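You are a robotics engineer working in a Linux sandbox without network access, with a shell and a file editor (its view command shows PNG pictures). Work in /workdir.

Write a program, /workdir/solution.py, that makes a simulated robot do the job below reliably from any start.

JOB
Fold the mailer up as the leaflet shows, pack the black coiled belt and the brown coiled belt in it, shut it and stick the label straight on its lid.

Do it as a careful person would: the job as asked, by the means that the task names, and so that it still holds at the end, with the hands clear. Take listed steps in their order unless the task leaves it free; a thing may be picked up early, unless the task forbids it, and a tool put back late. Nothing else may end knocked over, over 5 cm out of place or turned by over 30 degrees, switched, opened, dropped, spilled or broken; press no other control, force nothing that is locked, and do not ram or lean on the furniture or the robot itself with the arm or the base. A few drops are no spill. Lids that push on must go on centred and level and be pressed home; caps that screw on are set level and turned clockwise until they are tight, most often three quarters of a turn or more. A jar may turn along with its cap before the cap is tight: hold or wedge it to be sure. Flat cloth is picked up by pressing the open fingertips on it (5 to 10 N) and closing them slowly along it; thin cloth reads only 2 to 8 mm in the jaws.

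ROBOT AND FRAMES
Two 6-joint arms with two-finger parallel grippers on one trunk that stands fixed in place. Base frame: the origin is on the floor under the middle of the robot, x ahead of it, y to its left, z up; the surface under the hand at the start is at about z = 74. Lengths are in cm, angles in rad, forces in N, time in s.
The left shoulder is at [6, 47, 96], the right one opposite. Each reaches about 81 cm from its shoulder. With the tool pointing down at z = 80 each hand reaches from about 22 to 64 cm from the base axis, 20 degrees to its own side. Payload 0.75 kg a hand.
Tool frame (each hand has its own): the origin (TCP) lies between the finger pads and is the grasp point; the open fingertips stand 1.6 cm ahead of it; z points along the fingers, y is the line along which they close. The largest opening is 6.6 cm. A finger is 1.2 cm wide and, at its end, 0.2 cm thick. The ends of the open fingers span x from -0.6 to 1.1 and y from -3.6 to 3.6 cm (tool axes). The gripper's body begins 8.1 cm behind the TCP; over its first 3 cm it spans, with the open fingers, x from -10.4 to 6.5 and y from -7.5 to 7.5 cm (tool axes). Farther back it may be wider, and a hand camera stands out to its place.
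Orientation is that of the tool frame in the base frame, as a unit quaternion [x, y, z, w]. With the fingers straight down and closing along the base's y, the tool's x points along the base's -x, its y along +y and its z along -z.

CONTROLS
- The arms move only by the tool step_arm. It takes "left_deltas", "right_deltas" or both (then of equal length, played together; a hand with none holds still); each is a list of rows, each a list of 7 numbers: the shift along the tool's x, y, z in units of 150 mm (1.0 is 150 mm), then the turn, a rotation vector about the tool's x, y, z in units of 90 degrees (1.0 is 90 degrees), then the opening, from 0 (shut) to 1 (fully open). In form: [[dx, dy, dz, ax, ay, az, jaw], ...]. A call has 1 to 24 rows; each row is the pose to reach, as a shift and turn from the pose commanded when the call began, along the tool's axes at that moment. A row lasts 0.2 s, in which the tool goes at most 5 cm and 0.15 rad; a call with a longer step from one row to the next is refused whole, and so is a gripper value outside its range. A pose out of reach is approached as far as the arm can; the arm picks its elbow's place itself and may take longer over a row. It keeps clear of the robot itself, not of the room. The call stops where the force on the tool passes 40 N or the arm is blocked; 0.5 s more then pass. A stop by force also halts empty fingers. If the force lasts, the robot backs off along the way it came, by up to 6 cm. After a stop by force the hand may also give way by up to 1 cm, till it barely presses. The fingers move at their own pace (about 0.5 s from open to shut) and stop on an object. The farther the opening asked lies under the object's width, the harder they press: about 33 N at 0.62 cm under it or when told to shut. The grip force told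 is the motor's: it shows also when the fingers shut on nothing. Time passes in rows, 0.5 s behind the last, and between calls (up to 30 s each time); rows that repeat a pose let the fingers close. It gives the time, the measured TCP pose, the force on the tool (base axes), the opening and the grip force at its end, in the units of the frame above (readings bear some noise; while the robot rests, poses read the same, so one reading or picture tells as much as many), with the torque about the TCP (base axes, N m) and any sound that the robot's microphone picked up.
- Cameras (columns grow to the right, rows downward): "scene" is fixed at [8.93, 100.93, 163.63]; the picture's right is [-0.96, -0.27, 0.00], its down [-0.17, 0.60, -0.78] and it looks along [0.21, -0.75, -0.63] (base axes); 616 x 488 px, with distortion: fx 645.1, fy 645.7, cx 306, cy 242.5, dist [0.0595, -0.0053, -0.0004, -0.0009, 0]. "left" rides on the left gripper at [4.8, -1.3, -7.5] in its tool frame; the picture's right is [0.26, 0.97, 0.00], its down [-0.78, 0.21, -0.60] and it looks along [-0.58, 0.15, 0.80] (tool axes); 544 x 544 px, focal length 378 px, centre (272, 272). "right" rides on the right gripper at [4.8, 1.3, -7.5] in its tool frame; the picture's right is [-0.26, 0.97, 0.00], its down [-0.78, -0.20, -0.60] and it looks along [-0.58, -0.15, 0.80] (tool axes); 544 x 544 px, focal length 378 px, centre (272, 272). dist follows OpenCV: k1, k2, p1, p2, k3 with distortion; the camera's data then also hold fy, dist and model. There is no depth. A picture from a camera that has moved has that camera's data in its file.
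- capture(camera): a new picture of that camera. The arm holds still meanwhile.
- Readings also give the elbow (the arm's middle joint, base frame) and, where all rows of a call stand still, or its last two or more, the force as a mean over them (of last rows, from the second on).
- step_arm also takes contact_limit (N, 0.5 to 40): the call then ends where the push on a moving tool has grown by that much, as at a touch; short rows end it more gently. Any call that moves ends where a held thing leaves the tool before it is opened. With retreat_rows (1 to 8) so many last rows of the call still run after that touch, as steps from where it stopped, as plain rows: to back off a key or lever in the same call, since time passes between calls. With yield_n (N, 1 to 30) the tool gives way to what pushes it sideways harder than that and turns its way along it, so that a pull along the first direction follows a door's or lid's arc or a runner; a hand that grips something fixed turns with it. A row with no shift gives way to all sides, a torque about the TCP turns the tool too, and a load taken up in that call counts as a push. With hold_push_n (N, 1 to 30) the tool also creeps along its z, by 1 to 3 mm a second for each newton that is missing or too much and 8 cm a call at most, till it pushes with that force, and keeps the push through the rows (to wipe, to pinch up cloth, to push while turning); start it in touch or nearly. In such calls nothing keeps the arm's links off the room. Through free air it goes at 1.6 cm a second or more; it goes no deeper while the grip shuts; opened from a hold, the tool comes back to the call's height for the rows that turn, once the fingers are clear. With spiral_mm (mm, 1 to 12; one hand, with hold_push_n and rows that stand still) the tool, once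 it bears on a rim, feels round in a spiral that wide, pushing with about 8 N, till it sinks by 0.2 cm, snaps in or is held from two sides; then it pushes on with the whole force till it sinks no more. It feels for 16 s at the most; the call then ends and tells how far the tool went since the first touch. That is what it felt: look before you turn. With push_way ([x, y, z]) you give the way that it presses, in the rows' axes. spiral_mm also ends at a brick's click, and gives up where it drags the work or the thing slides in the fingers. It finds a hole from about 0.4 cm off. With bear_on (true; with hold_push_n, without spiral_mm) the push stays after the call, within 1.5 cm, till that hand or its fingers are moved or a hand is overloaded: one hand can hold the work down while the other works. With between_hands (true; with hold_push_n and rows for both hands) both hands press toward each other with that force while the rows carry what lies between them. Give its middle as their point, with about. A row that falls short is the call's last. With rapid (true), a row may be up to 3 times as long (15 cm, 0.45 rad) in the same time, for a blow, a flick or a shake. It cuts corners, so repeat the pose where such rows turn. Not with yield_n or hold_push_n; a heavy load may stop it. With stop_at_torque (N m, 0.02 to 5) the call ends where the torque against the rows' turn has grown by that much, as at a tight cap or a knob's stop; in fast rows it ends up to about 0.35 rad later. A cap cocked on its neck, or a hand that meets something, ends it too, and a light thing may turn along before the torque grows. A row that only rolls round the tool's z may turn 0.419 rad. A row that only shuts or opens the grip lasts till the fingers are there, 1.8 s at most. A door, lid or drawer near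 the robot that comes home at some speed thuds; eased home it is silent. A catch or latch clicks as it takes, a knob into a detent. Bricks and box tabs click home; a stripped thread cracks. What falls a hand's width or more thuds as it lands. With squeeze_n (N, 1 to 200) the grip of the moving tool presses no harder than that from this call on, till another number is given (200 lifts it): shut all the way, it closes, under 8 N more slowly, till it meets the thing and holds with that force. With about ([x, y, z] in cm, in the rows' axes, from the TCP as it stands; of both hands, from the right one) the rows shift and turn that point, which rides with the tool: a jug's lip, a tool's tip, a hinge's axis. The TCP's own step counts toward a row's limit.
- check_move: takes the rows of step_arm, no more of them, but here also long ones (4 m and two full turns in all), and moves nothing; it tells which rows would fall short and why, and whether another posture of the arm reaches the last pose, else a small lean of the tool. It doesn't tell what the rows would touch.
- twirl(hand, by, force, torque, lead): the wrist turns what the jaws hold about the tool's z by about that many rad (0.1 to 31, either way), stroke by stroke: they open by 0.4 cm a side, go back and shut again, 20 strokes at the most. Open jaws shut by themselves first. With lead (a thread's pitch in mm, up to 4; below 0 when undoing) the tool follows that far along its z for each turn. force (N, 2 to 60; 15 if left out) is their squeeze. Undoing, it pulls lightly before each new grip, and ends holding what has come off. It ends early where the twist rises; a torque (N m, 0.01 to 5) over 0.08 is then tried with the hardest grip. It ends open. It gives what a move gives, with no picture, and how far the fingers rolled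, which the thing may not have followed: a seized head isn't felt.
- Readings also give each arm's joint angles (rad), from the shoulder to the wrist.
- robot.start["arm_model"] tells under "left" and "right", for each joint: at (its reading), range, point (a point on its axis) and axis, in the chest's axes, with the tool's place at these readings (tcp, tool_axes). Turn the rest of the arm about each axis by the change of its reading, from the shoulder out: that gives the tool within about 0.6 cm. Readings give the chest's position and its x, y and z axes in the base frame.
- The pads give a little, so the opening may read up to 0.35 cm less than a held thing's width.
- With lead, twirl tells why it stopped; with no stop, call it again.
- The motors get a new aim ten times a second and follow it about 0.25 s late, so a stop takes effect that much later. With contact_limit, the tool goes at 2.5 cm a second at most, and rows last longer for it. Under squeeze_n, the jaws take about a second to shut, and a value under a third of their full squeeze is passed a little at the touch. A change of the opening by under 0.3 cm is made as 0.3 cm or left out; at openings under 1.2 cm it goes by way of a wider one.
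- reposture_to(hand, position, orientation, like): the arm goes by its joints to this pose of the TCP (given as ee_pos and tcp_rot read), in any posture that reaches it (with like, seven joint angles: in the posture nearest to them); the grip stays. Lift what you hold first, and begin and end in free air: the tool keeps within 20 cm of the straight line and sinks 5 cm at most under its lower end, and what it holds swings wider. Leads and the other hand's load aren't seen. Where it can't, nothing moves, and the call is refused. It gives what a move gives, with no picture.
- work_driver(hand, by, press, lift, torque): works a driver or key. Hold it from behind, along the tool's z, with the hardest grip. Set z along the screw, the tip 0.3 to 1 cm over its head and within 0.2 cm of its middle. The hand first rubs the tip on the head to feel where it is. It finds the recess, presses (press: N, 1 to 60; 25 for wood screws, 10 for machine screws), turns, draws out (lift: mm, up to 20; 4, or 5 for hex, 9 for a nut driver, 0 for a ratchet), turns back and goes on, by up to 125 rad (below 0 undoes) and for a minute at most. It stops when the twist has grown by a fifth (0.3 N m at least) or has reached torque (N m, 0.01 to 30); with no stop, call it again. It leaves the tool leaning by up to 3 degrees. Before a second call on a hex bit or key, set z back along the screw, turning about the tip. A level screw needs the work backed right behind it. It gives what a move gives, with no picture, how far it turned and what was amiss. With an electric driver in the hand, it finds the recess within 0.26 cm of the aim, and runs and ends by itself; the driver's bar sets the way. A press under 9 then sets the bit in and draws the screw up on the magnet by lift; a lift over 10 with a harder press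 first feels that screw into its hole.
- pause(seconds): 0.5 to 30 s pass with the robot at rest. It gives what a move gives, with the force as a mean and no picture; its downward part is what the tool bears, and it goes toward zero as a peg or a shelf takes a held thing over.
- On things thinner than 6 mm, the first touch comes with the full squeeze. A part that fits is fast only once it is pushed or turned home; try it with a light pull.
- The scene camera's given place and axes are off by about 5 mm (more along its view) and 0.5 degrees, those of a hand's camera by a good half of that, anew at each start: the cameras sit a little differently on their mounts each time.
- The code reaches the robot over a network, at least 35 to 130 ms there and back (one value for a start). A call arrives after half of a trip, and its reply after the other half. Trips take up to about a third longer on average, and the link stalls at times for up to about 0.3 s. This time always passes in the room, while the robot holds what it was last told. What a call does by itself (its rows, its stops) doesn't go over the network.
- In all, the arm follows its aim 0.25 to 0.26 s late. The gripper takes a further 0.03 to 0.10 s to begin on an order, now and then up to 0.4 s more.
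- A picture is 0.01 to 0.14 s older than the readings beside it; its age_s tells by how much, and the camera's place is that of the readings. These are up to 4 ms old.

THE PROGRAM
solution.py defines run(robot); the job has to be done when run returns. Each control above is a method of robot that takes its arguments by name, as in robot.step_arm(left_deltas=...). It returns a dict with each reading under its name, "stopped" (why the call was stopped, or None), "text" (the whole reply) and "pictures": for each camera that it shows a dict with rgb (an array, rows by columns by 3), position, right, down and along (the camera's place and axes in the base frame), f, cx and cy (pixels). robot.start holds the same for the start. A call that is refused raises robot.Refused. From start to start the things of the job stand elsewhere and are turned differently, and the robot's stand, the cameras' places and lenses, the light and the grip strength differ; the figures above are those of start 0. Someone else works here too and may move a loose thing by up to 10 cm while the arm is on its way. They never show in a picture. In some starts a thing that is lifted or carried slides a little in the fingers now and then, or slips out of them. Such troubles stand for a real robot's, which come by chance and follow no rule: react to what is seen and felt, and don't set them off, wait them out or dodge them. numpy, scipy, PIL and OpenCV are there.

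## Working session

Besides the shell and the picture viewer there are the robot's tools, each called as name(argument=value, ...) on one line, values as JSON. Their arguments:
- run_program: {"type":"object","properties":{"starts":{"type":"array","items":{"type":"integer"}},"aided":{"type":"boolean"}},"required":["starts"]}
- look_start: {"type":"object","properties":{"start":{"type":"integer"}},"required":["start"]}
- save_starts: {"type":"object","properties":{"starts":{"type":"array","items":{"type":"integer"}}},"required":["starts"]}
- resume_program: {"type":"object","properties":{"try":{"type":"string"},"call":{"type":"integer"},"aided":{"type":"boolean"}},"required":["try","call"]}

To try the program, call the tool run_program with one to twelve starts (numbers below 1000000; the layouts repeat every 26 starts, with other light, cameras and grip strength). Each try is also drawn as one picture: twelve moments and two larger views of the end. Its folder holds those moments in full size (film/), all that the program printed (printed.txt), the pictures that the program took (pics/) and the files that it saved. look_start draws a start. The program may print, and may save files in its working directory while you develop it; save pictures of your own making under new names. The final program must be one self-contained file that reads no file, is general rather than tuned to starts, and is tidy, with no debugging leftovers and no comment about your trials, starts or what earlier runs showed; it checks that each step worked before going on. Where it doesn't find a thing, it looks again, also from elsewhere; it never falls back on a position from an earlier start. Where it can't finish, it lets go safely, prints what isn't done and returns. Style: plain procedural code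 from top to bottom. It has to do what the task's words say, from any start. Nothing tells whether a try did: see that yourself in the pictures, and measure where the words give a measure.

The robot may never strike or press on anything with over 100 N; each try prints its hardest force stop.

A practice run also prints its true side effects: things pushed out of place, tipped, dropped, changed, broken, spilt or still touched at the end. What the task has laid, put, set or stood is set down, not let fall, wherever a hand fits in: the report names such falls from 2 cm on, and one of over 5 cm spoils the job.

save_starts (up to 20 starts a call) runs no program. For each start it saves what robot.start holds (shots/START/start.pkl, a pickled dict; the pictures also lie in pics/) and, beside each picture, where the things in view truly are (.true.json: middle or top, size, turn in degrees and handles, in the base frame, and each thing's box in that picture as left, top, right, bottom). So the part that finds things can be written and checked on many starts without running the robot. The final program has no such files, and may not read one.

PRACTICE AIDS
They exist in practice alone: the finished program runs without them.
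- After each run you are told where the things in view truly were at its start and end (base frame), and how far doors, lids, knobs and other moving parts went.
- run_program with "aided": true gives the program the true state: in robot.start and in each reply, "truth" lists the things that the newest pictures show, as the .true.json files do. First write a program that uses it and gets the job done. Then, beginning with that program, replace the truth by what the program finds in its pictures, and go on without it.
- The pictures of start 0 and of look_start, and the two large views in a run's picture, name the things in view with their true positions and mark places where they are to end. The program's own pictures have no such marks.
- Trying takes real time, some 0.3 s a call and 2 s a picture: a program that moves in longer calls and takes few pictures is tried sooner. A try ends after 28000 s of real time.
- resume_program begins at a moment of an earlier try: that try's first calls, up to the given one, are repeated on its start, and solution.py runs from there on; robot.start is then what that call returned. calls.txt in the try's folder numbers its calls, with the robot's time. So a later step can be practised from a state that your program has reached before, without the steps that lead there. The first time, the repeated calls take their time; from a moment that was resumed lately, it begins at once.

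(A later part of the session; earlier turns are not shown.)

```bash
cd /workdir && ls && wc -l src/*.py dev/*.py && cat src/a_core.py
```

```text
build.sh
dev
pics
runs
shots
solution.py
src
start0
tmp
  307 src/a_core.py
  187 src/b_vision.py
   45 src/c_setup.py
  170 src/d_hold.py
  208 src/e_fold.py
  148 src/z_dev.py
   18 dev/aid.py
   58 dev/base0.py
   12 dev/crop.py
   63 dev/dry.py
   16 dev/e1.py
   23 dev/e10.py
   12 dev/e11.py
    9 dev/e12.py
   12 dev/e13.py
   12 dev/e14.py
   38 dev/e2.py
   20 dev/e3.py
   16 dev/e4.py
   17 dev/e5.py
   28 dev/e6.py
   16 dev/e7.py
    4 dev/e8.py
   28 dev/e9.py
   18 dev/fing.py
   38 dev/fing2.py
   71 dev/fit0.py
   22 dev/fit1.py
   26 dev/fit2.py
   35 dev/fit3.py
   15 dev/geo.py
   24 dev/kfit.py
   21 dev/kfit2.py
   19 dev/kfit3.py
   25 dev/kfit4.py
   23 dev/kin.py
    7 dev/mv.py
   15 dev/s1.py
   29 dev/s2.py
   22 dev/search.py
   14 dev/sheet.py
   28 dev/top.py
 1919 total
"""Fold a roll-end mailer, pack two coiled belts in it, shut it and label it.

Lengths are in cm.  The box frame has its origin on the table under the middle of the
mailer's floor, X towards the lid, Y to the left and Z up.
"""
from collections import namedtuple

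import cv2
import numpy as np
from scipy.ndimage import map_coordinates
from scipy.optimize import least_squares
from scipy.spatial.transform import Rotation

HANDS = ('left', 'right')
SIDE = {'left': 1, 'right': -1}
OTHER = {'left': 'right', 'right': 'left'}
TABLE = 74.0
S = {}
# A hand's true place and axes, its opening, and the force that it is to exert (base frame).
Pose = namedtuple('Pose', 'p R jaw push', defaults=[np.zeros(3)])


class Trouble(Exception):
    """A step did not work out."""


# ---------------------------------------------------------------- geometry

def unit(v):
    v = np.asarray(v, float)
    return v / np.linalg.norm(v)


def rot(axis, a):
    c, s = np.cos(a), np.sin(a)
    return np.array([[[1, 0, 0], [0, c, -s], [0, s, c]],
                     [[c, 0, s], [0, 1, 0], [-s, 0, c]],
                     [[c, -s, 0], [s, c, 0], [0, 0, 1]]][axis], float)


def turn(v):
    return cv2.Rodrigues(np.asarray(v, float))[0]


def turn_of(R):
    return Rotation.from_matrix(R).as_rotvec()


def frame(z, y):
    """Tool axes with the fingers along z that close as nearly along y as can be."""
    z = unit(z)
    y = unit(np.asarray(y, float) - z * np.dot(y, z))
    return np.column_stack([np.cross(y, z), y, z])


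def wrap(a):
    return (a + np.pi) % (2 * np.pi) - np.pi


def sin(deg):
    return np.sin(np.radians(deg))


def cos(deg):
    return np.cos(np.radians(deg))


DOWN = frame([0, 0, -1], [0, 1, 0])

# ---------------------------------------------------------------- arm model

UPPER, FORE, WRIST, KINK = 30.594, 30.0, 19.97, 0.1974
STIFFNESS = 100 * np.array([95, 300, 300, 70, 80, 80.0])
GAP = 6.59
TIP_X, TIP_Z = 0.31, 1.65


def shoulder(h):
    return np.array([6.0, 47.0 * SIDE[h], 96.0])


def forward(h, q):
    """TCP and tool axes at these joint angles."""
    waist = rot(2, q[0])
    fore = waist @ rot(1, q[1] + q[2])
    R = fore @ rot(2, q[3]) @ rot(1, q[4]) @ rot(2, q[5])
    upper = waist @ rot(1, q[1] + KINK)
    return shoulder(h) + UPPER * upper[:, 2] + FORE * fore[:, 2] + WRIST * R[:, 2], R


def inverse(h, p, R):
    """Joint angles for a pose, elbow up and wrist bent forward."""
    w = p - WRIST * R[:, 2] - shoulder(h)
    d = min(np.linalg.norm(w), UPPER + FORE - 1e-3)
    q0 = np.arctan2(w[1], w[0])
    q1 = (np.arctan2(np.hypot(w[0], w[1]), w[2]) - KINK
          - np.arccos((UPPER ** 2 + d * d - FORE ** 2) / (2 * UPPER * d)))
    q2 = np.pi + KINK - np.arccos((UPPER ** 2 + FORE ** 2 - d * d) / (2 * UPPER * FORE))
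    E = (rot(2, q0) @ rot(1, q1 + q2)).T @ R
    return np.array([q0, q1, q2, np.arctan2(E[1, 2], E[0, 2]), np.arccos(np.clip(E[2, 2], -1, 1)),
                     np.arctan2(E[2, 1], -E[2, 0])])


def slack(h, p, R):
    """How far a pose lies inside what the arm does well; below 0 it lies outside."""
    q = inverse(h, p, R)
    reach = np.linalg.norm(p - WRIST * R[:, 2] - shoulder(h))
    return min((59.6 - reach) / 10, 1.15 - q[1], 2.95 - q[2], 2.6 - abs(q[3]), q[4] - 0.15,
               2.1 - q[4], 2.95 - abs(q[5]))


def joint_error(cal, q):
    """True joint angles minus their readings."""
    e = cal[:6].copy()
    e[1] += cal[12] * (np.sin(q[1] + KINK) - 0.7)
    e[2] += cal[13] * (np.sin(q[1] + q[2]) - 0.9)
    return e


def read_pose(h):
    r = S['reply']
    return np.array(r[h + '_ee_pos'], float), Rotation.from_quat(r[h + '_tcp_rot']).as_matrix()


def read_joints(h):
    return inverse(h, *read_pose(h))


def true_pose(h):
    """Where the hand really is, by the calibrated model."""
    q = read_joints(h)
    return forward(h, q + joint_error(S[h]['cal'], q))


# ---------------------------------------------------------------- moving

def begin(robot):
    S.clear()
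    S.update(robot=robot, reply=robot.start, fold={})
    for h in HANDS:
        S[h] = dict(cal=np.zeros(14), goal=Pose(None, None, min(1.0, robot.start[h + '_finger_gap'] / GAP)))
        resync(h)


def resync(h):
    """At the start and after a stop the robot aims at where the hand is."""
    arm = S[h]
    arm.update(sent=read_pose(h), q=read_joints(h), way=np.zeros(6), goal=Pose(*true_pose(h), arm['goal'].jaw))


def command_for(h, pose):
    """What to ask for so that the hand truly gets to a pose and pushes there, for all friction and sag."""
    arm = S[h]
    q = inverse(h, pose.p, pose.R)
    q = q - joint_error(arm['cal'], q - arm['cal'][:6])
    if np.any(pose.push):
        ends = [p + TIP_Z * R[:, 2] for p, R in (forward(h, q + d) for d in 1e-4 * np.eye(7, 6))]
        q = q + (np.array(ends[:6]) - ends[6]) @ pose.push / 1e-4 / STIFFNESS
    arm['way'] = np.clip(arm['way'] + wrap(q - arm['q']) / 0.0015, -1, 1)
    arm['q'] = q
    load = np.sin(q[1] + KINK) + 0.6 * np.sin(q[1] + q[2])
    friction = np.array([2.7, 4.5 + 7 * load, 7.2, 2, 2.5, 2]) / 1000
    return forward(h, q + friction * arm['way'] - [0, (13 * load - 8.5) / 1000, 0, 0, 0, 0])


def between(a, b, t):
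    return Pose(a.p + (b.p - a.p) * t, a.R @ turn(turn_of(a.R.T @ b.R) * t), a.jaw + (b.jaw - a.jaw) * t,
                a.push + (b.push - a.push) * t)


def rows_for(a, b, step):
    return max(1, int(np.ceil(max(np.linalg.norm(b.p - a.p) / step, abs(b.jaw - a.jaw) / 0.5,
                                  np.linalg.norm(b.push - a.push) / 6,
                                  np.linalg.norm(turn_of(a.R.T @ b.R)) / min(0.11, 0.1 * step)))))


def send(paths, **options):
    """Play equally long lists of poses, one a row.  Returns False if they were cut short."""
    commands = {h: [(*command_for(h, pose), pose.jaw) for pose in path] for h, path in paths.items()}
    for h, path in paths.items():
        S[h]['goal'] = path[-1]
    for first in range(0, len(path), 24):
        rows = {}
        for h, poses in commands.items():
            p0, R0 = S[h]['sent']
            chunk = poses[first:first + 24]
            rows[h + '_deltas'] = [[*(R0.T @ (p - p0) / 15), *(turn_of(R0.T @ R) / (np.pi / 2)),
                                    float(np.clip(jaw, 0, 1))] for p, R, jaw in chunk]
            S[h]['sent'] = chunk[-1][:2]
        reply = S['reply'] = S['robot'].step_arm(**rows, **options)
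        note(reply)
        if reply['stopped'] or any('out of reach' in key for key in reply):
            for h in paths:
                resync(h)
            return False
    return True


def move(step=3.0, rest=0, options=None, **ways):
    """Lead one hand or both through poses, by at most `step` cm a row."""
    ways = {h: way if isinstance(way, list) else [way] for h, way in ways.items()}
    legs = max(len(way) for way in ways.values())
    ways = {h: [S[h]['goal']] + way + [way[-1]] * (legs - len(way)) for h, way in ways.items()}
    paths = {h: [] for h in ways}
    for k in range(legs):
        n = max(rows_for(way[k], way[k + 1], step) for way in ways.values())
        for h, way in ways.items():
            paths[h] += [between(way[k], way[k + 1], (i + 1) / n) for i in range(n)]
    for h, path in paths.items():
        path += [path[-1]] * rest
        check_path(h, path)
    return send(paths, **(options or {}))


# ---------------------------------------------------------------- the box frame

def box_axes():
    return rot(2, S['box'][2])


def to_base(point):
    return np.array([*S['box'][:2], TABLE]) + box_axes() @ np.asarray(point, float)


def to_box(point):
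    return (np.asarray(point, float) - [*S['box'][:2], TABLE]) @ box_axes()


def tip_in_tool(jaw, finger):
    return np.array([TIP_X, finger * jaw * GAP / 2, TIP_Z])


def mirror(h):
    return np.diag([1.0, SIDE[h], 1.0])


def at(h, point, R, jaw=0.0, finger=0, push=(0, 0, 0)):
    """The pose that puts a fingertip (0: the middle of both) at a point of the box frame.

    All is given as for the left hand, and is mirrored for the right one.
    """
    M = mirror(h)
    R = box_axes() @ M @ R @ M
    return Pose(to_base(M @ point) - R @ tip_in_tool(jaw, SIDE[h] * finger), R, jaw, box_axes() @ M @ push)


def tip(h, finger=0):
    """Where a fingertip is now, in the terms of `at`."""
    p, R = true_pose(h)
    return mirror(h) @ to_box(p + R @ tip_in_tool(S['reply'][h + '_finger_gap'] / GAP, SIDE[h] * finger))


def leaning(x, y, closing=90):
    """Tool axes of a hand whose wrist leans by so many degrees towards X and Y; it closes at an angle to X."""
    return frame([-np.tan(np.radians(x)), -np.tan(np.radians(y)), -1], [cos(closing), sin(closing), 0])


# ---------------------------------------------------------------- the mailer's panels

CARD = 0.28
X, Y, Z = np.eye(3)


def both_sides(half):
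    return half + [(x, -y) for x, y in half[::-1]]


def panel_table():
    """For each panel: its parent, a point of its crease, the way it points when flat, and its outline."""
    ear = [(5.5, 8.48), (5.5, 12.7), (5.9, 13.05), (9.25, 13.05), (10.63, 10.7), (10.78, 8.48)]
    wing = [(11.25, 7.7), (11.65, 9.2), (12.25, 10.1), (13.0, 10.9), (14.1, 11.75), (15.4, 12.55), (18.4, 12.55),
            (20.05, 7.7)]
    tuck = [(20.97, 7.2), (24.2, 7.2), (25.0, 7.0), (25.6, 6.55), (26.0, 5.9), (26.1, 5.3)]
    table = {'floor': (None, 0, Z, both_sides([(-5.15, 8.82), (5.15, 8.82)])),
             'front': ('floor', 5.15, -X, both_sides([(-11.0, 1.05), (-11.0, 8.48), (-5.15, 8.48)])),
             'back': ('floor', 5.15, X, both_sides([(5.15, 8.48), (11.06, 8.48)])),
             'lid': ('back', 11.06, X, both_sides([(11.06, 7.7), (20.97, 7.7)])),
             'tuck': ('lid', 20.97, X, both_sides(tuck))}
    for h, s in SIDE.items():
        for name, parent, crease, outline in (
                ('front ear', 'front', 8.48, [(-x, y) for x, y in ear]), ('back ear', 'back', 8.48, ear),
                ('wing', 'lid', 7.7, wing),
                ('outer', 'floor', 8.82, [(-5.25, 8.82), (-5.25, 14.73), (5.25, 14.73), (5.25, 8.82)]),
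                ('top', h + ' outer', 14.73, [(-4.85, 14.73), (-4.85, 15.4), (4.85, 15.4), (4.85, 14.73)]),
                ('inner', h + ' top', 15.4, [(-4.85, 15.4), (-4.55, 20.8), (4.55, 20.8), (4.85, 15.4)])):
            table[h + ' ' + name] = (parent, crease, s * Y, [(x, s * y) for x, y in outline])
    return table


PANELS = panel_table()


def panel_pose(name, fold):
    """The turn and shift that take a panel from where it lay flat to where the creases' angles put it."""
    parent, crease, way, _ = PANELS[name]
    if parent is None:
        return np.eye(3), np.zeros(3)
    R, t = panel_pose(parent, fold)
    hinge, bend = crease * way + CARD / 2 * Z, turn(np.radians(fold.get(name, 0)) * np.cross(way, Z))
    return R @ bend, R @ (hinge - bend @ hinge) + t


def folded(name, points, fold):
    R, t = panel_pose(name, fold)
    return np.asarray(points, float) @ R.T + t
```

```bash
cd /workdir && cat src/d_hold.py src/e_fold.py
```

```text
# ---------------------------------------------------------------- holding and sliding the mailer

def lowest(R):
    """How far the lowest corner of a fingertip lies under its middle."""
    return 0.48 * abs(R[2, 0]) + 0.28 * abs(R[2, 1])


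def raised(pose, by):
    return pose._replace(p=pose.p + by * Z, push=np.zeros(3))


def travel(h, pose, height=None):
    """Go to a pose through free air, turning the wrist the way that its joints allow."""
    first = S[h]['goal']
    q0, q1 = inverse(h, first.p, first.R), inverse(h, pose.p, pose.R)
    way = []
    for t in np.linspace(0, 1, 7)[1:-1]:
        way.append(between(first, pose, t)._replace(R=forward(h, q0 + (q1 - q0) * t)[1]))
    if height is not None:
        way = [raised(p, max(0, TABLE + height - p.p[2])) for p in [first] + way + [pose]]
    return move(step=4, **{h: way + [pose]})


def touch_down(h, point, R, jaw, finger=0):
    """Set a fingertip on the surface at a point; returns the height at which it reads there."""
    level = np.array([point[0], point[1], point[2] + lowest(R)])
    move(**{h: at(h, level + 1.4 * Z, R, jaw, finger)})
    move(step=0.4, **{h: at(h, level - 0.35 * Z, R, jaw, finger)})
    return tip(h, finger)[2]


def hold(h, x, y, R, force=22):
    """Press the mailer on the table with the shut fingers."""
    travel(h, at(h, [x, y, 9], R))
    held(h, x, y, R)
    z = touch_down(h, [x, y, CARD], R, 0.0)
    move(**{h: at(h, [x, y, z], R, push=-force * Z)})


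def lift_off(h, height=9.0):
    goal = S[h]['goal']
    unheld(h)
    move(**{h: [raised(goal, 0), raised(goal, 1), raised(goal, height)]})


def slide(h, box):
    """Drag the mailer with the hand that presses it."""
    old, goal = np.array(S['box']), S[h]['goal']
    p, R = true_pose(h)
    spot, heading = to_box(p + TIP_Z * R[:, 2]), R[:, 1]
    local, axes = to_box(goal.p), box_axes().T @ goal.R
    way = []
    for t in np.linspace(0, 1, 9)[1:]:
        S['box'] = old + t * (box - old)
        way.append(goal._replace(p=to_base(local), R=box_axes() @ axes))
    move(step=0.8, **{h: way})
    p, R = true_pose(h)
    angle = old[2] + wrap(np.arctan2(R[1, 1], R[0, 1]) - np.arctan2(heading[1], heading[0]))
    S['box'] = np.r_[(p + TIP_Z * R[:, 2] - rot(2, angle) @ spot)[:2], angle]


# ---------------------------------------------------------------- getting under a flat panel

def pitched(out, pitch, side=0):
    """Tool axes that close along `out` and lean that way, and which finger is then the outer one."""
    finger = -1 if out[0] < -0.5 else 1
    along = out * sin(pitch) + Z * cos(pitch)
    return frame(-along * cos(side) - np.cross(Z, out) * sin(side), finger * (out * cos(pitch) - Z * sin(pitch))), finger


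def pry(h, foot, out, reach, top, force=15, side=0):
    """Lift a panel by the friction of a finger pad that presses on its edge; returns the angle it got to.

    `foot` lies under the crease, and the edge lies `reach` from it along `out`.
    """
    foot = np.array([*foot, 0.0])
    R, finger = pitched(out, 9, side)
    travel(h, at(h, foot + (reach + 0.7) * out + 8 * Z, R, 0.7, finger))
    level = touch_down(h, foot + (reach + 0.7) * out, R, 0.7, finger)

    def on_arc(a, r, push=(0, 0, 0)):
        return at(h, foot + r * cos(a) * out + (level + r * sin(a)) * Z, R, 0.7, finger, push)

    def found():
        d = tip(h, finger) - foot - level * Z
        return np.degrees(np.arctan2(d[2], d @ out)), np.hypot(d[2], d @ out)
    move(step=0.3, **{h: [on_arc(0, reach - 0.1, -f * out - 10 * Z) for f in (force / 2, force)]})
    angle, radius = found()
    print('   pry in', round(radius - reach, 2), end=' ')
    for a in np.arange(14, top + 7, 10):
        move(step=0.5, **{h: on_arc(a, radius - 0.1, 3 * Z - force * (cos(a) * out + sin(a) * Z))})
        if found()[1] < radius - 0.7 and not dry():
            break
        angle = found()[0]
    print('angle', round(angle, 1), 'r', round(found()[1] - radius, 2))
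    move(step=1, **{h: [on_arc(a, radius + 0.3), on_arc(a, radius + 1.3), on_arc(40, reach + 2.5)]})
    return angle


def scoop(h, foot, out, reach, pitch, depth, side=0, jaw=1.0):
    """Run the outer finger under a lifted edge and raise the panel till it lies on the pad."""
    foot = np.array([*foot, 0.0])
    R, finger = pitched(out, pitch, side)
    travel(h, at(h, foot + (reach + 0.8) * out + 5 * Z, R, jaw, finger))
    level = touch_down(h, foot + (reach + 0.8) * out, R, jaw, finger)
    along = sin(pitch) * out + cos(pitch) * Z
    way = [at(h, foot + (reach - 0.3) * out + level * Z, R, jaw, finger, -3 * Z)]
    for a in np.linspace(0, 90 - pitch, 7)[1:]:
        edge = foot + reach * (cos(a) * out + sin(a) * Z) + CARD / 2 * Z
        under = min(depth, (edge[2] - level) / cos(pitch))
        way.append(at(h, edge - under * along - 0.4 * (1 - a / (90 - pitch)) * out, R, jaw, finger))
    move(step=0.6, **{h: way})


# ---------------------------------------------------------------- bending panels

def own(h, name):
    """A panel's full name; of a pair, the one on this hand's side is meant."""
    return name if name in PANELS else h + ' ' + name


def bent(h, fold):
    return {**S['fold'], **{own(h, name): a for name, a in fold.items()}}


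def spot(h, name, point, fold=None):
    """Where a point of the flat blank is at these crease angles, in the terms of `at`."""
    return mirror(h) @ folded(own(h, name), mirror(h) @ point, bent(h, fold or {}))


def axes(h, name, fold=None):
    """How a panel is turned at these crease angles, in the terms of `at`."""
    return mirror(h) @ panel_pose(own(h, name), bent(h, fold or {}))[0] @ mirror(h)


def stages(h, folds, parts=6):
    """Crease angles at small steps from the present ones through these."""
    steps, last = [], {name: S['fold'].get(own(h, name), 0) for fold in folds for name in fold}
    for fold in folds:
        steps += [{name: a + u * (fold.get(name, a) - a) for name, a in last.items()}
                  for u in np.linspace(0, 1, parts + 1)[1:]]
        last = steps[-1]
    return steps


def bend(h, name, folds, pose_for, step=1.5):
    """Move the hand as `pose_for` says while the creases go through these angles."""
    steps = stages(h, folds)
    way = [pose_for(fold) for fold in steps]
    for pose, fold in zip(way, steps):
        check_fold(h, pose, bent(h, fold), (own(h, name),))
    S['fold'] = bent(h, steps[-1])
    return move(step=step, **{h: way})


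def pinched(h, name, point, R, jaw=0.0):
    """For `bend`: the hand keeps its place and its axes on a panel."""
    return lambda fold: at(h, spot(h, name, point, fold), axes(h, name, fold) @ R, jaw)


def let_go(h, jaw=0.3, back=5):
    goal = S[h]['goal']._replace(jaw=jaw, push=np.zeros(3))
    move(**{h: goal})
    move(**{h: goal._replace(p=goal.p - back * goal.R[:, 2])})


def wait(seconds):
    S['reply'] = S['robot'].pause(seconds=seconds)


# ---------------------------------------------------------------- folding

def raise_back_wall(h, home):
    S['tag'] = 'back pry'
    hold(OTHER[h], 7.6, 3, leaning(-5, 35), force=28)
    pry(h, [7.6, 8.48], Y, 4.57, 45, force=12)
    S['moving'] = (own(h, 'back ear'),)
    scoop(h, [7.4, 8.48], Y, 4.57, 35, 3.0, side=-35)
    S['fold'][own(h, 'back ear')] = 55
    grip = pinched(h, 'back ear', [7.4, 10.05, CARD / 2], frame([-sin(35), -cos(35), 0], -Z))
    move(step=1.2, rest=1, **{h: grip({})})
    lift_off(OTHER[h], 6)
    travel(OTHER[h], park_pose(OTHER[h]))
    S['tag'] = 'back raise'
    bend(h, 'back ear', [{'back': 45, 'back ear': 30}, {'back': 75, 'back ear': 10}], grip)
    old, way = S['box'], []
    for u in np.linspace(0, 1, 5)[1:]:
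        S['box'] = old + u * (home - old)
        way.append(grip({}))
    move(step=1, **{h: way})
    bend(h, 'back ear', [{'back': 106, 'back ear': 5}], grip)
    angles('top', ('scene', OTHER[h]))
    wait(10)
    bend(h, 'back ear', [{'back': 66, 'back ear': 15}], grip)
    let_go(h, 0.6)
    S['moving'] = ()


def overfold_back_wall(h, top):
    S['tag'] = 'back over'
    name, rest = own(h, 'back ear'), S['fold']['back']
    R, point = frame([-sin(30), -cos(30), 0], -Z), np.array([8.4, 10.05, CARD / 2])
    grip, opened = pinched(h, 'back ear', point, R), pinched(h, 'back ear', point, R, 0.45)
    travel(h, pinched(h, 'back ear', point - 5.5 * R[:, 2], R, 0.45)({}))
    S['moving'] = (name,)
    move(step=1.2, rest=1, **{h: [opened({}), grip({}), grip({})]})
    bend(h, 'back ear', [{'back': 90, 'back ear': -12}, {'back': top, 'back ear': -60}], grip)
    angles('over', (OTHER[h], 'scene')); print(force(h))
    wait(10)
    bend(h, 'back ear', [{'back': 88, 'back ear': -15}], grip)
    let_go(h)
    S['moving'] = ()


def pry_front_wall(h):
    S['tag'] = 'front pry'; S['region'] = ([-2, 0, 2], [2, 4])
    hold(OTHER[h], 0, 3, leaning(0, 40, 0), force=30)
    pry(h, [-5.15, -2.2], -X, 5.85, 40, force=15)
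    S['fold']['front'] = 10
    lift_off(h, 8)
    lift_off(OTHER[h], 8)


def overfold_front_wall(h, top):
    S['tag'] = 'front over'; S['region'] = ([1.5, 2.5, 3.5], [5, 7])
    y = 2.5
    hold(OTHER[h], 2.5, 6, leaning(0, 40, 0))
    R, finger = pitched(-X, 20)
    travel(h, at(h, [-11.9, y, 5], R, 0.5, finger))
    level = touch_down(h, [-11.9, y, 0], R, 0.5, finger)
    move(step=0.4, **{h: at(h, [-10.8, y, level], R, 0.5, finger, -3 * Z)})

    def pushing(fold, force=1):
        a = fold['front']
        point = spot(h, 'front', [-5.15 - np.interp(a, [8, 30, 60], [5.6, 5.0, 4.5]), y, -0.1], fold)
        return at(h, point, R, 0.5, finger, force * a / 25 * axes(h, 'front', fold)[:, 2])
    bend(h, 'front', [{'front': 30}, {'front': 60}, {'front': top}], pushing, step=0.8)
    angles('front top', (h,))
    wait(10)
    bend(h, 'front', [{'front': 90}, {'front': 65}], lambda fold: pushing(fold, 0))
    S['fold']['front'] = 88
    lift_off(h, 8)
    lift_off(OTHER[h], 8)


def fold_ear(h, wall, top=160):
    name, out = wall + ' ear', 1 if wall == 'back' else -1

    def pushing(fold):
        a = fold[name]
        point = [out * np.interp(a, [30, 120], [6.3, 7.0]), np.interp(a, [0, 90], [12.1, 11.8]), -0.6]
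        R = leaning(np.interp(a, [60, 120], [-4, -17 * out]), 48, 35)
        return at(h, spot(h, name, point, fold) + np.clip(a / 150, 0, 0.5) * Z, R)
    rest = S['fold'].get(own(h, name), 0)
    start = pushing({name: rest - 18})
    outside = start._replace(p=start.p - 5 * start.R[:, 2])
    travel(h, outside, 9)
    move(**{h: start})
    S['fold'][own(h, name)] = rest - 18
    bend(h, name, [{name: 60}, {name: top}], pushing, step=1)
    angles('ear top', (h,))
    wait(8)
    bend(h, name, [{name: 72}], pushing)
    S['fold'][own(h, name)] = 88
    let_go(h, 0.0)


def right_front_wall(h):
    def pushing(fold):
        return at(h, spot(h, 'front', [-8.6, 7.2, -0.5], fold), leaning(-12, 50, 35))
    start = pushing({'front': 58})
    travel(h, start._replace(p=start.p - 5 * start.R[:, 2]))
    move(**{h: start})
    S['fold']['front'] = 58
    bend(h, 'front', [{'front': 96}], pushing, step=0.6)
    angles('righted', (h,))
    bend(h, 'front', [{'front': 70}], pushing)
    S['fold']['front'] = 88
    let_go(h, 0.0, 10)


def right_back_wall(h):
    def pushing(fold):
        return at(h, spot(h, 'wing', [17.5, 10.3, -0.5], fold), leaning(15, 35, 105))
    start = pushing({'back': 64})
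    travel(h, start._replace(p=start.p + 5 * SIDE[h] * box_axes()[:, 1]))
    move(**{h: start})
    S['fold']['back'] = 64
    bend(h, 'wing', [{'back': 94, 'lid': 10}], pushing, step=0.8)
    angles('righted', (h, 'scene'))
    bend(h, 'wing', [{'back': 76, 'lid': 0}], pushing)
    S['fold']['back'] = 84
    move(**{h: S[h]['goal']._replace(p=S[h]['goal'].p + 7 * SIDE[h] * box_axes()[:, 1])})


def push_front_wall(h, top, hold_s=0):
    R, finger = pitched(-X, 20)

    def pushing(fold, force=1):
        a = fold['front']
        point = spot(h, 'front', [-5.15 - np.interp(a, [8, 30, 60], [5.6, 5.0, 4.5]), 2.5, -0.1], fold)
        return at(h, point, R, 0.5, finger, force * a / 25 * axes(h, 'front', fold)[:, 2])
    S['moving'] = ('front',)
    first = S['fold']['front'] - 14
    travel(h, raised(pushing({'front': first}, 0), 4), 9)
    S['fold']['front'] = first
    bend(h, 'front', [{'front': top}], lambda fold: pushing(fold, 0.3), step=0.8)
    angles('front top', (h,))
    bend(h, 'front', [{'front': 76}], lambda fold: pushing(fold, 0))
    S['fold']['front'] = 88
    lift_off(h, 6)
    S['moving'] = ()


def hold_back_wall(h):
    R, point = frame([-sin(28), -cos(28), 0], -Z), np.array([8.4, 7.0, CARD / 2])
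    grip, opened = pinched(h, 'back', point, R), pinched(h, 'back', point, R, 0.6)
    travel(h, pinched(h, 'back', point - 7.5 * R[:, 2], R, 0.6)({}))
    S['moving'] = ('back', own(h, 'back ear'), own(h, 'wing'))
    move(step=1.2, rest=1, **{h: [opened({}), grip({}), grip({})]})
    bend(h, 'back', [{'back': 92}], grip)
    S['moving'] = ()


def lift_side_wall(h, x=-1.0):
    pry(h, [x, 15.4], Y, 5.4, 45, force=12)
    S['moving'] = (own(h, 'inner'),)
    scoop(h, [x, 15.4], Y, 5.4, 45, 2.0, jaw=0.6)
    S['fold'][own(h, 'inner')] = 45
    angles('scooped', (h,))

    def lifting(fold):
        lean = np.interp(fold['outer'], [0, 90], [45, 35])
        return at(h, spot(h, 'inner', [x, 18.8, -0.1], fold), leaning(0, lean), 0.6, 1)
    bend(h, 'inner', [{'outer': 40, 'top': 10, 'inner': 25}, {'outer': 88, 'top': 25, 'inner': 25}], lifting)
    angles('lifted', (h,))
    wait(5)
    bend(h, 'inner', [{'outer': 35, 'top': 8, 'inner': 20}], lifting)
    let_go(h, 0.6, 4)
    angles('eased', (h,))
    S['fold'] = bent(h, {'outer': 50, 'top': 5, 'inner': 8})
    S['moving'] = ()


def roll_side_wall(h, x=-1.0):
    def rolling(along):
        def pose_for(fold):
            point = spot(h, 'inner', [x, 15.4 + along(fold), -0.1], fold)
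            jaw = np.interp(fold['top'] + fold['inner'], [110, 125], [1, (9.2 - point[1]) / GAP])
            return at(h, point, leaning(-8, 0, -90), jaw, 1)
        return pose_for
    top, inner = S['fold'][own(h, 'top')], S['fold'][own(h, 'inner')]
    first = {'outer': 36, 'top': top, 'inner': inner}
    up = {'outer': 93, 'top': max(25, top + 5), 'inner': max(25, inner + 5)}
    bent_by = up['top'] + up['inner']
    raising = rolling(lambda fold: 2.8)
    turning = rolling(lambda fold: np.interp(fold['top'] + fold['inner'], [bent_by, 126], [2.8, 3.9]))
    start = raising(first)
    travel(h, start._replace(p=start.p + 2.5 * SIDE[h] * box_axes()[:, 1]), 14)
    S['fold'] = bent(h, first)
    bend(h, 'inner', [up], raising, step=1)
    angles('up', (h,))
    bend(h, 'inner', [{'outer': 91, 'top': 63, 'inner': 63}], turning, step=1)
    angles('over', (h,))
    bend(h, 'inner', [{'outer': 90, 'top': 80, 'inner': 80}], turning, step=1)
    angles('down', (h,))
    R = leaning(-8, 0, -90)
    for gap, z in ((1.9, 2.0), (1.5, 1.8), (1.2, 1.6)):
        move(step=0.5, **{h: at(h, [x, 9.05 - gap / 2, z], R, gap / GAP)})
        angles('gap %.1f %.2f' % (gap, S['reply'][h + '_finger_gap']), (h,))
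    move(rest=5, options=dict(squeeze_n=6), **{h: at(h, [x, 8.48, 1.6], R)})
    angles('soft %.2f' % S['reply'][h + '_finger_gap'], (h,))
    move(step=0.3, **{h: at(h, [x, 8.48, 1.6], R, push=-10 * Z)})
    angles('dragged %.2f' % S['reply'][h + '_finger_gap'], (h,))
    move(rest=3, options=dict(squeeze_n=200), **{h: at(h, [x, 8.48, 1.6], R, push=-20 * Z)})
    S['fold'] = bent(h, {'top': 90, 'inner': 90})
    angles('squeezed', (h, 'scene')); print(S['reply'][h + '_finger_gap'])
    let_go(h, 0.4, 7)
```

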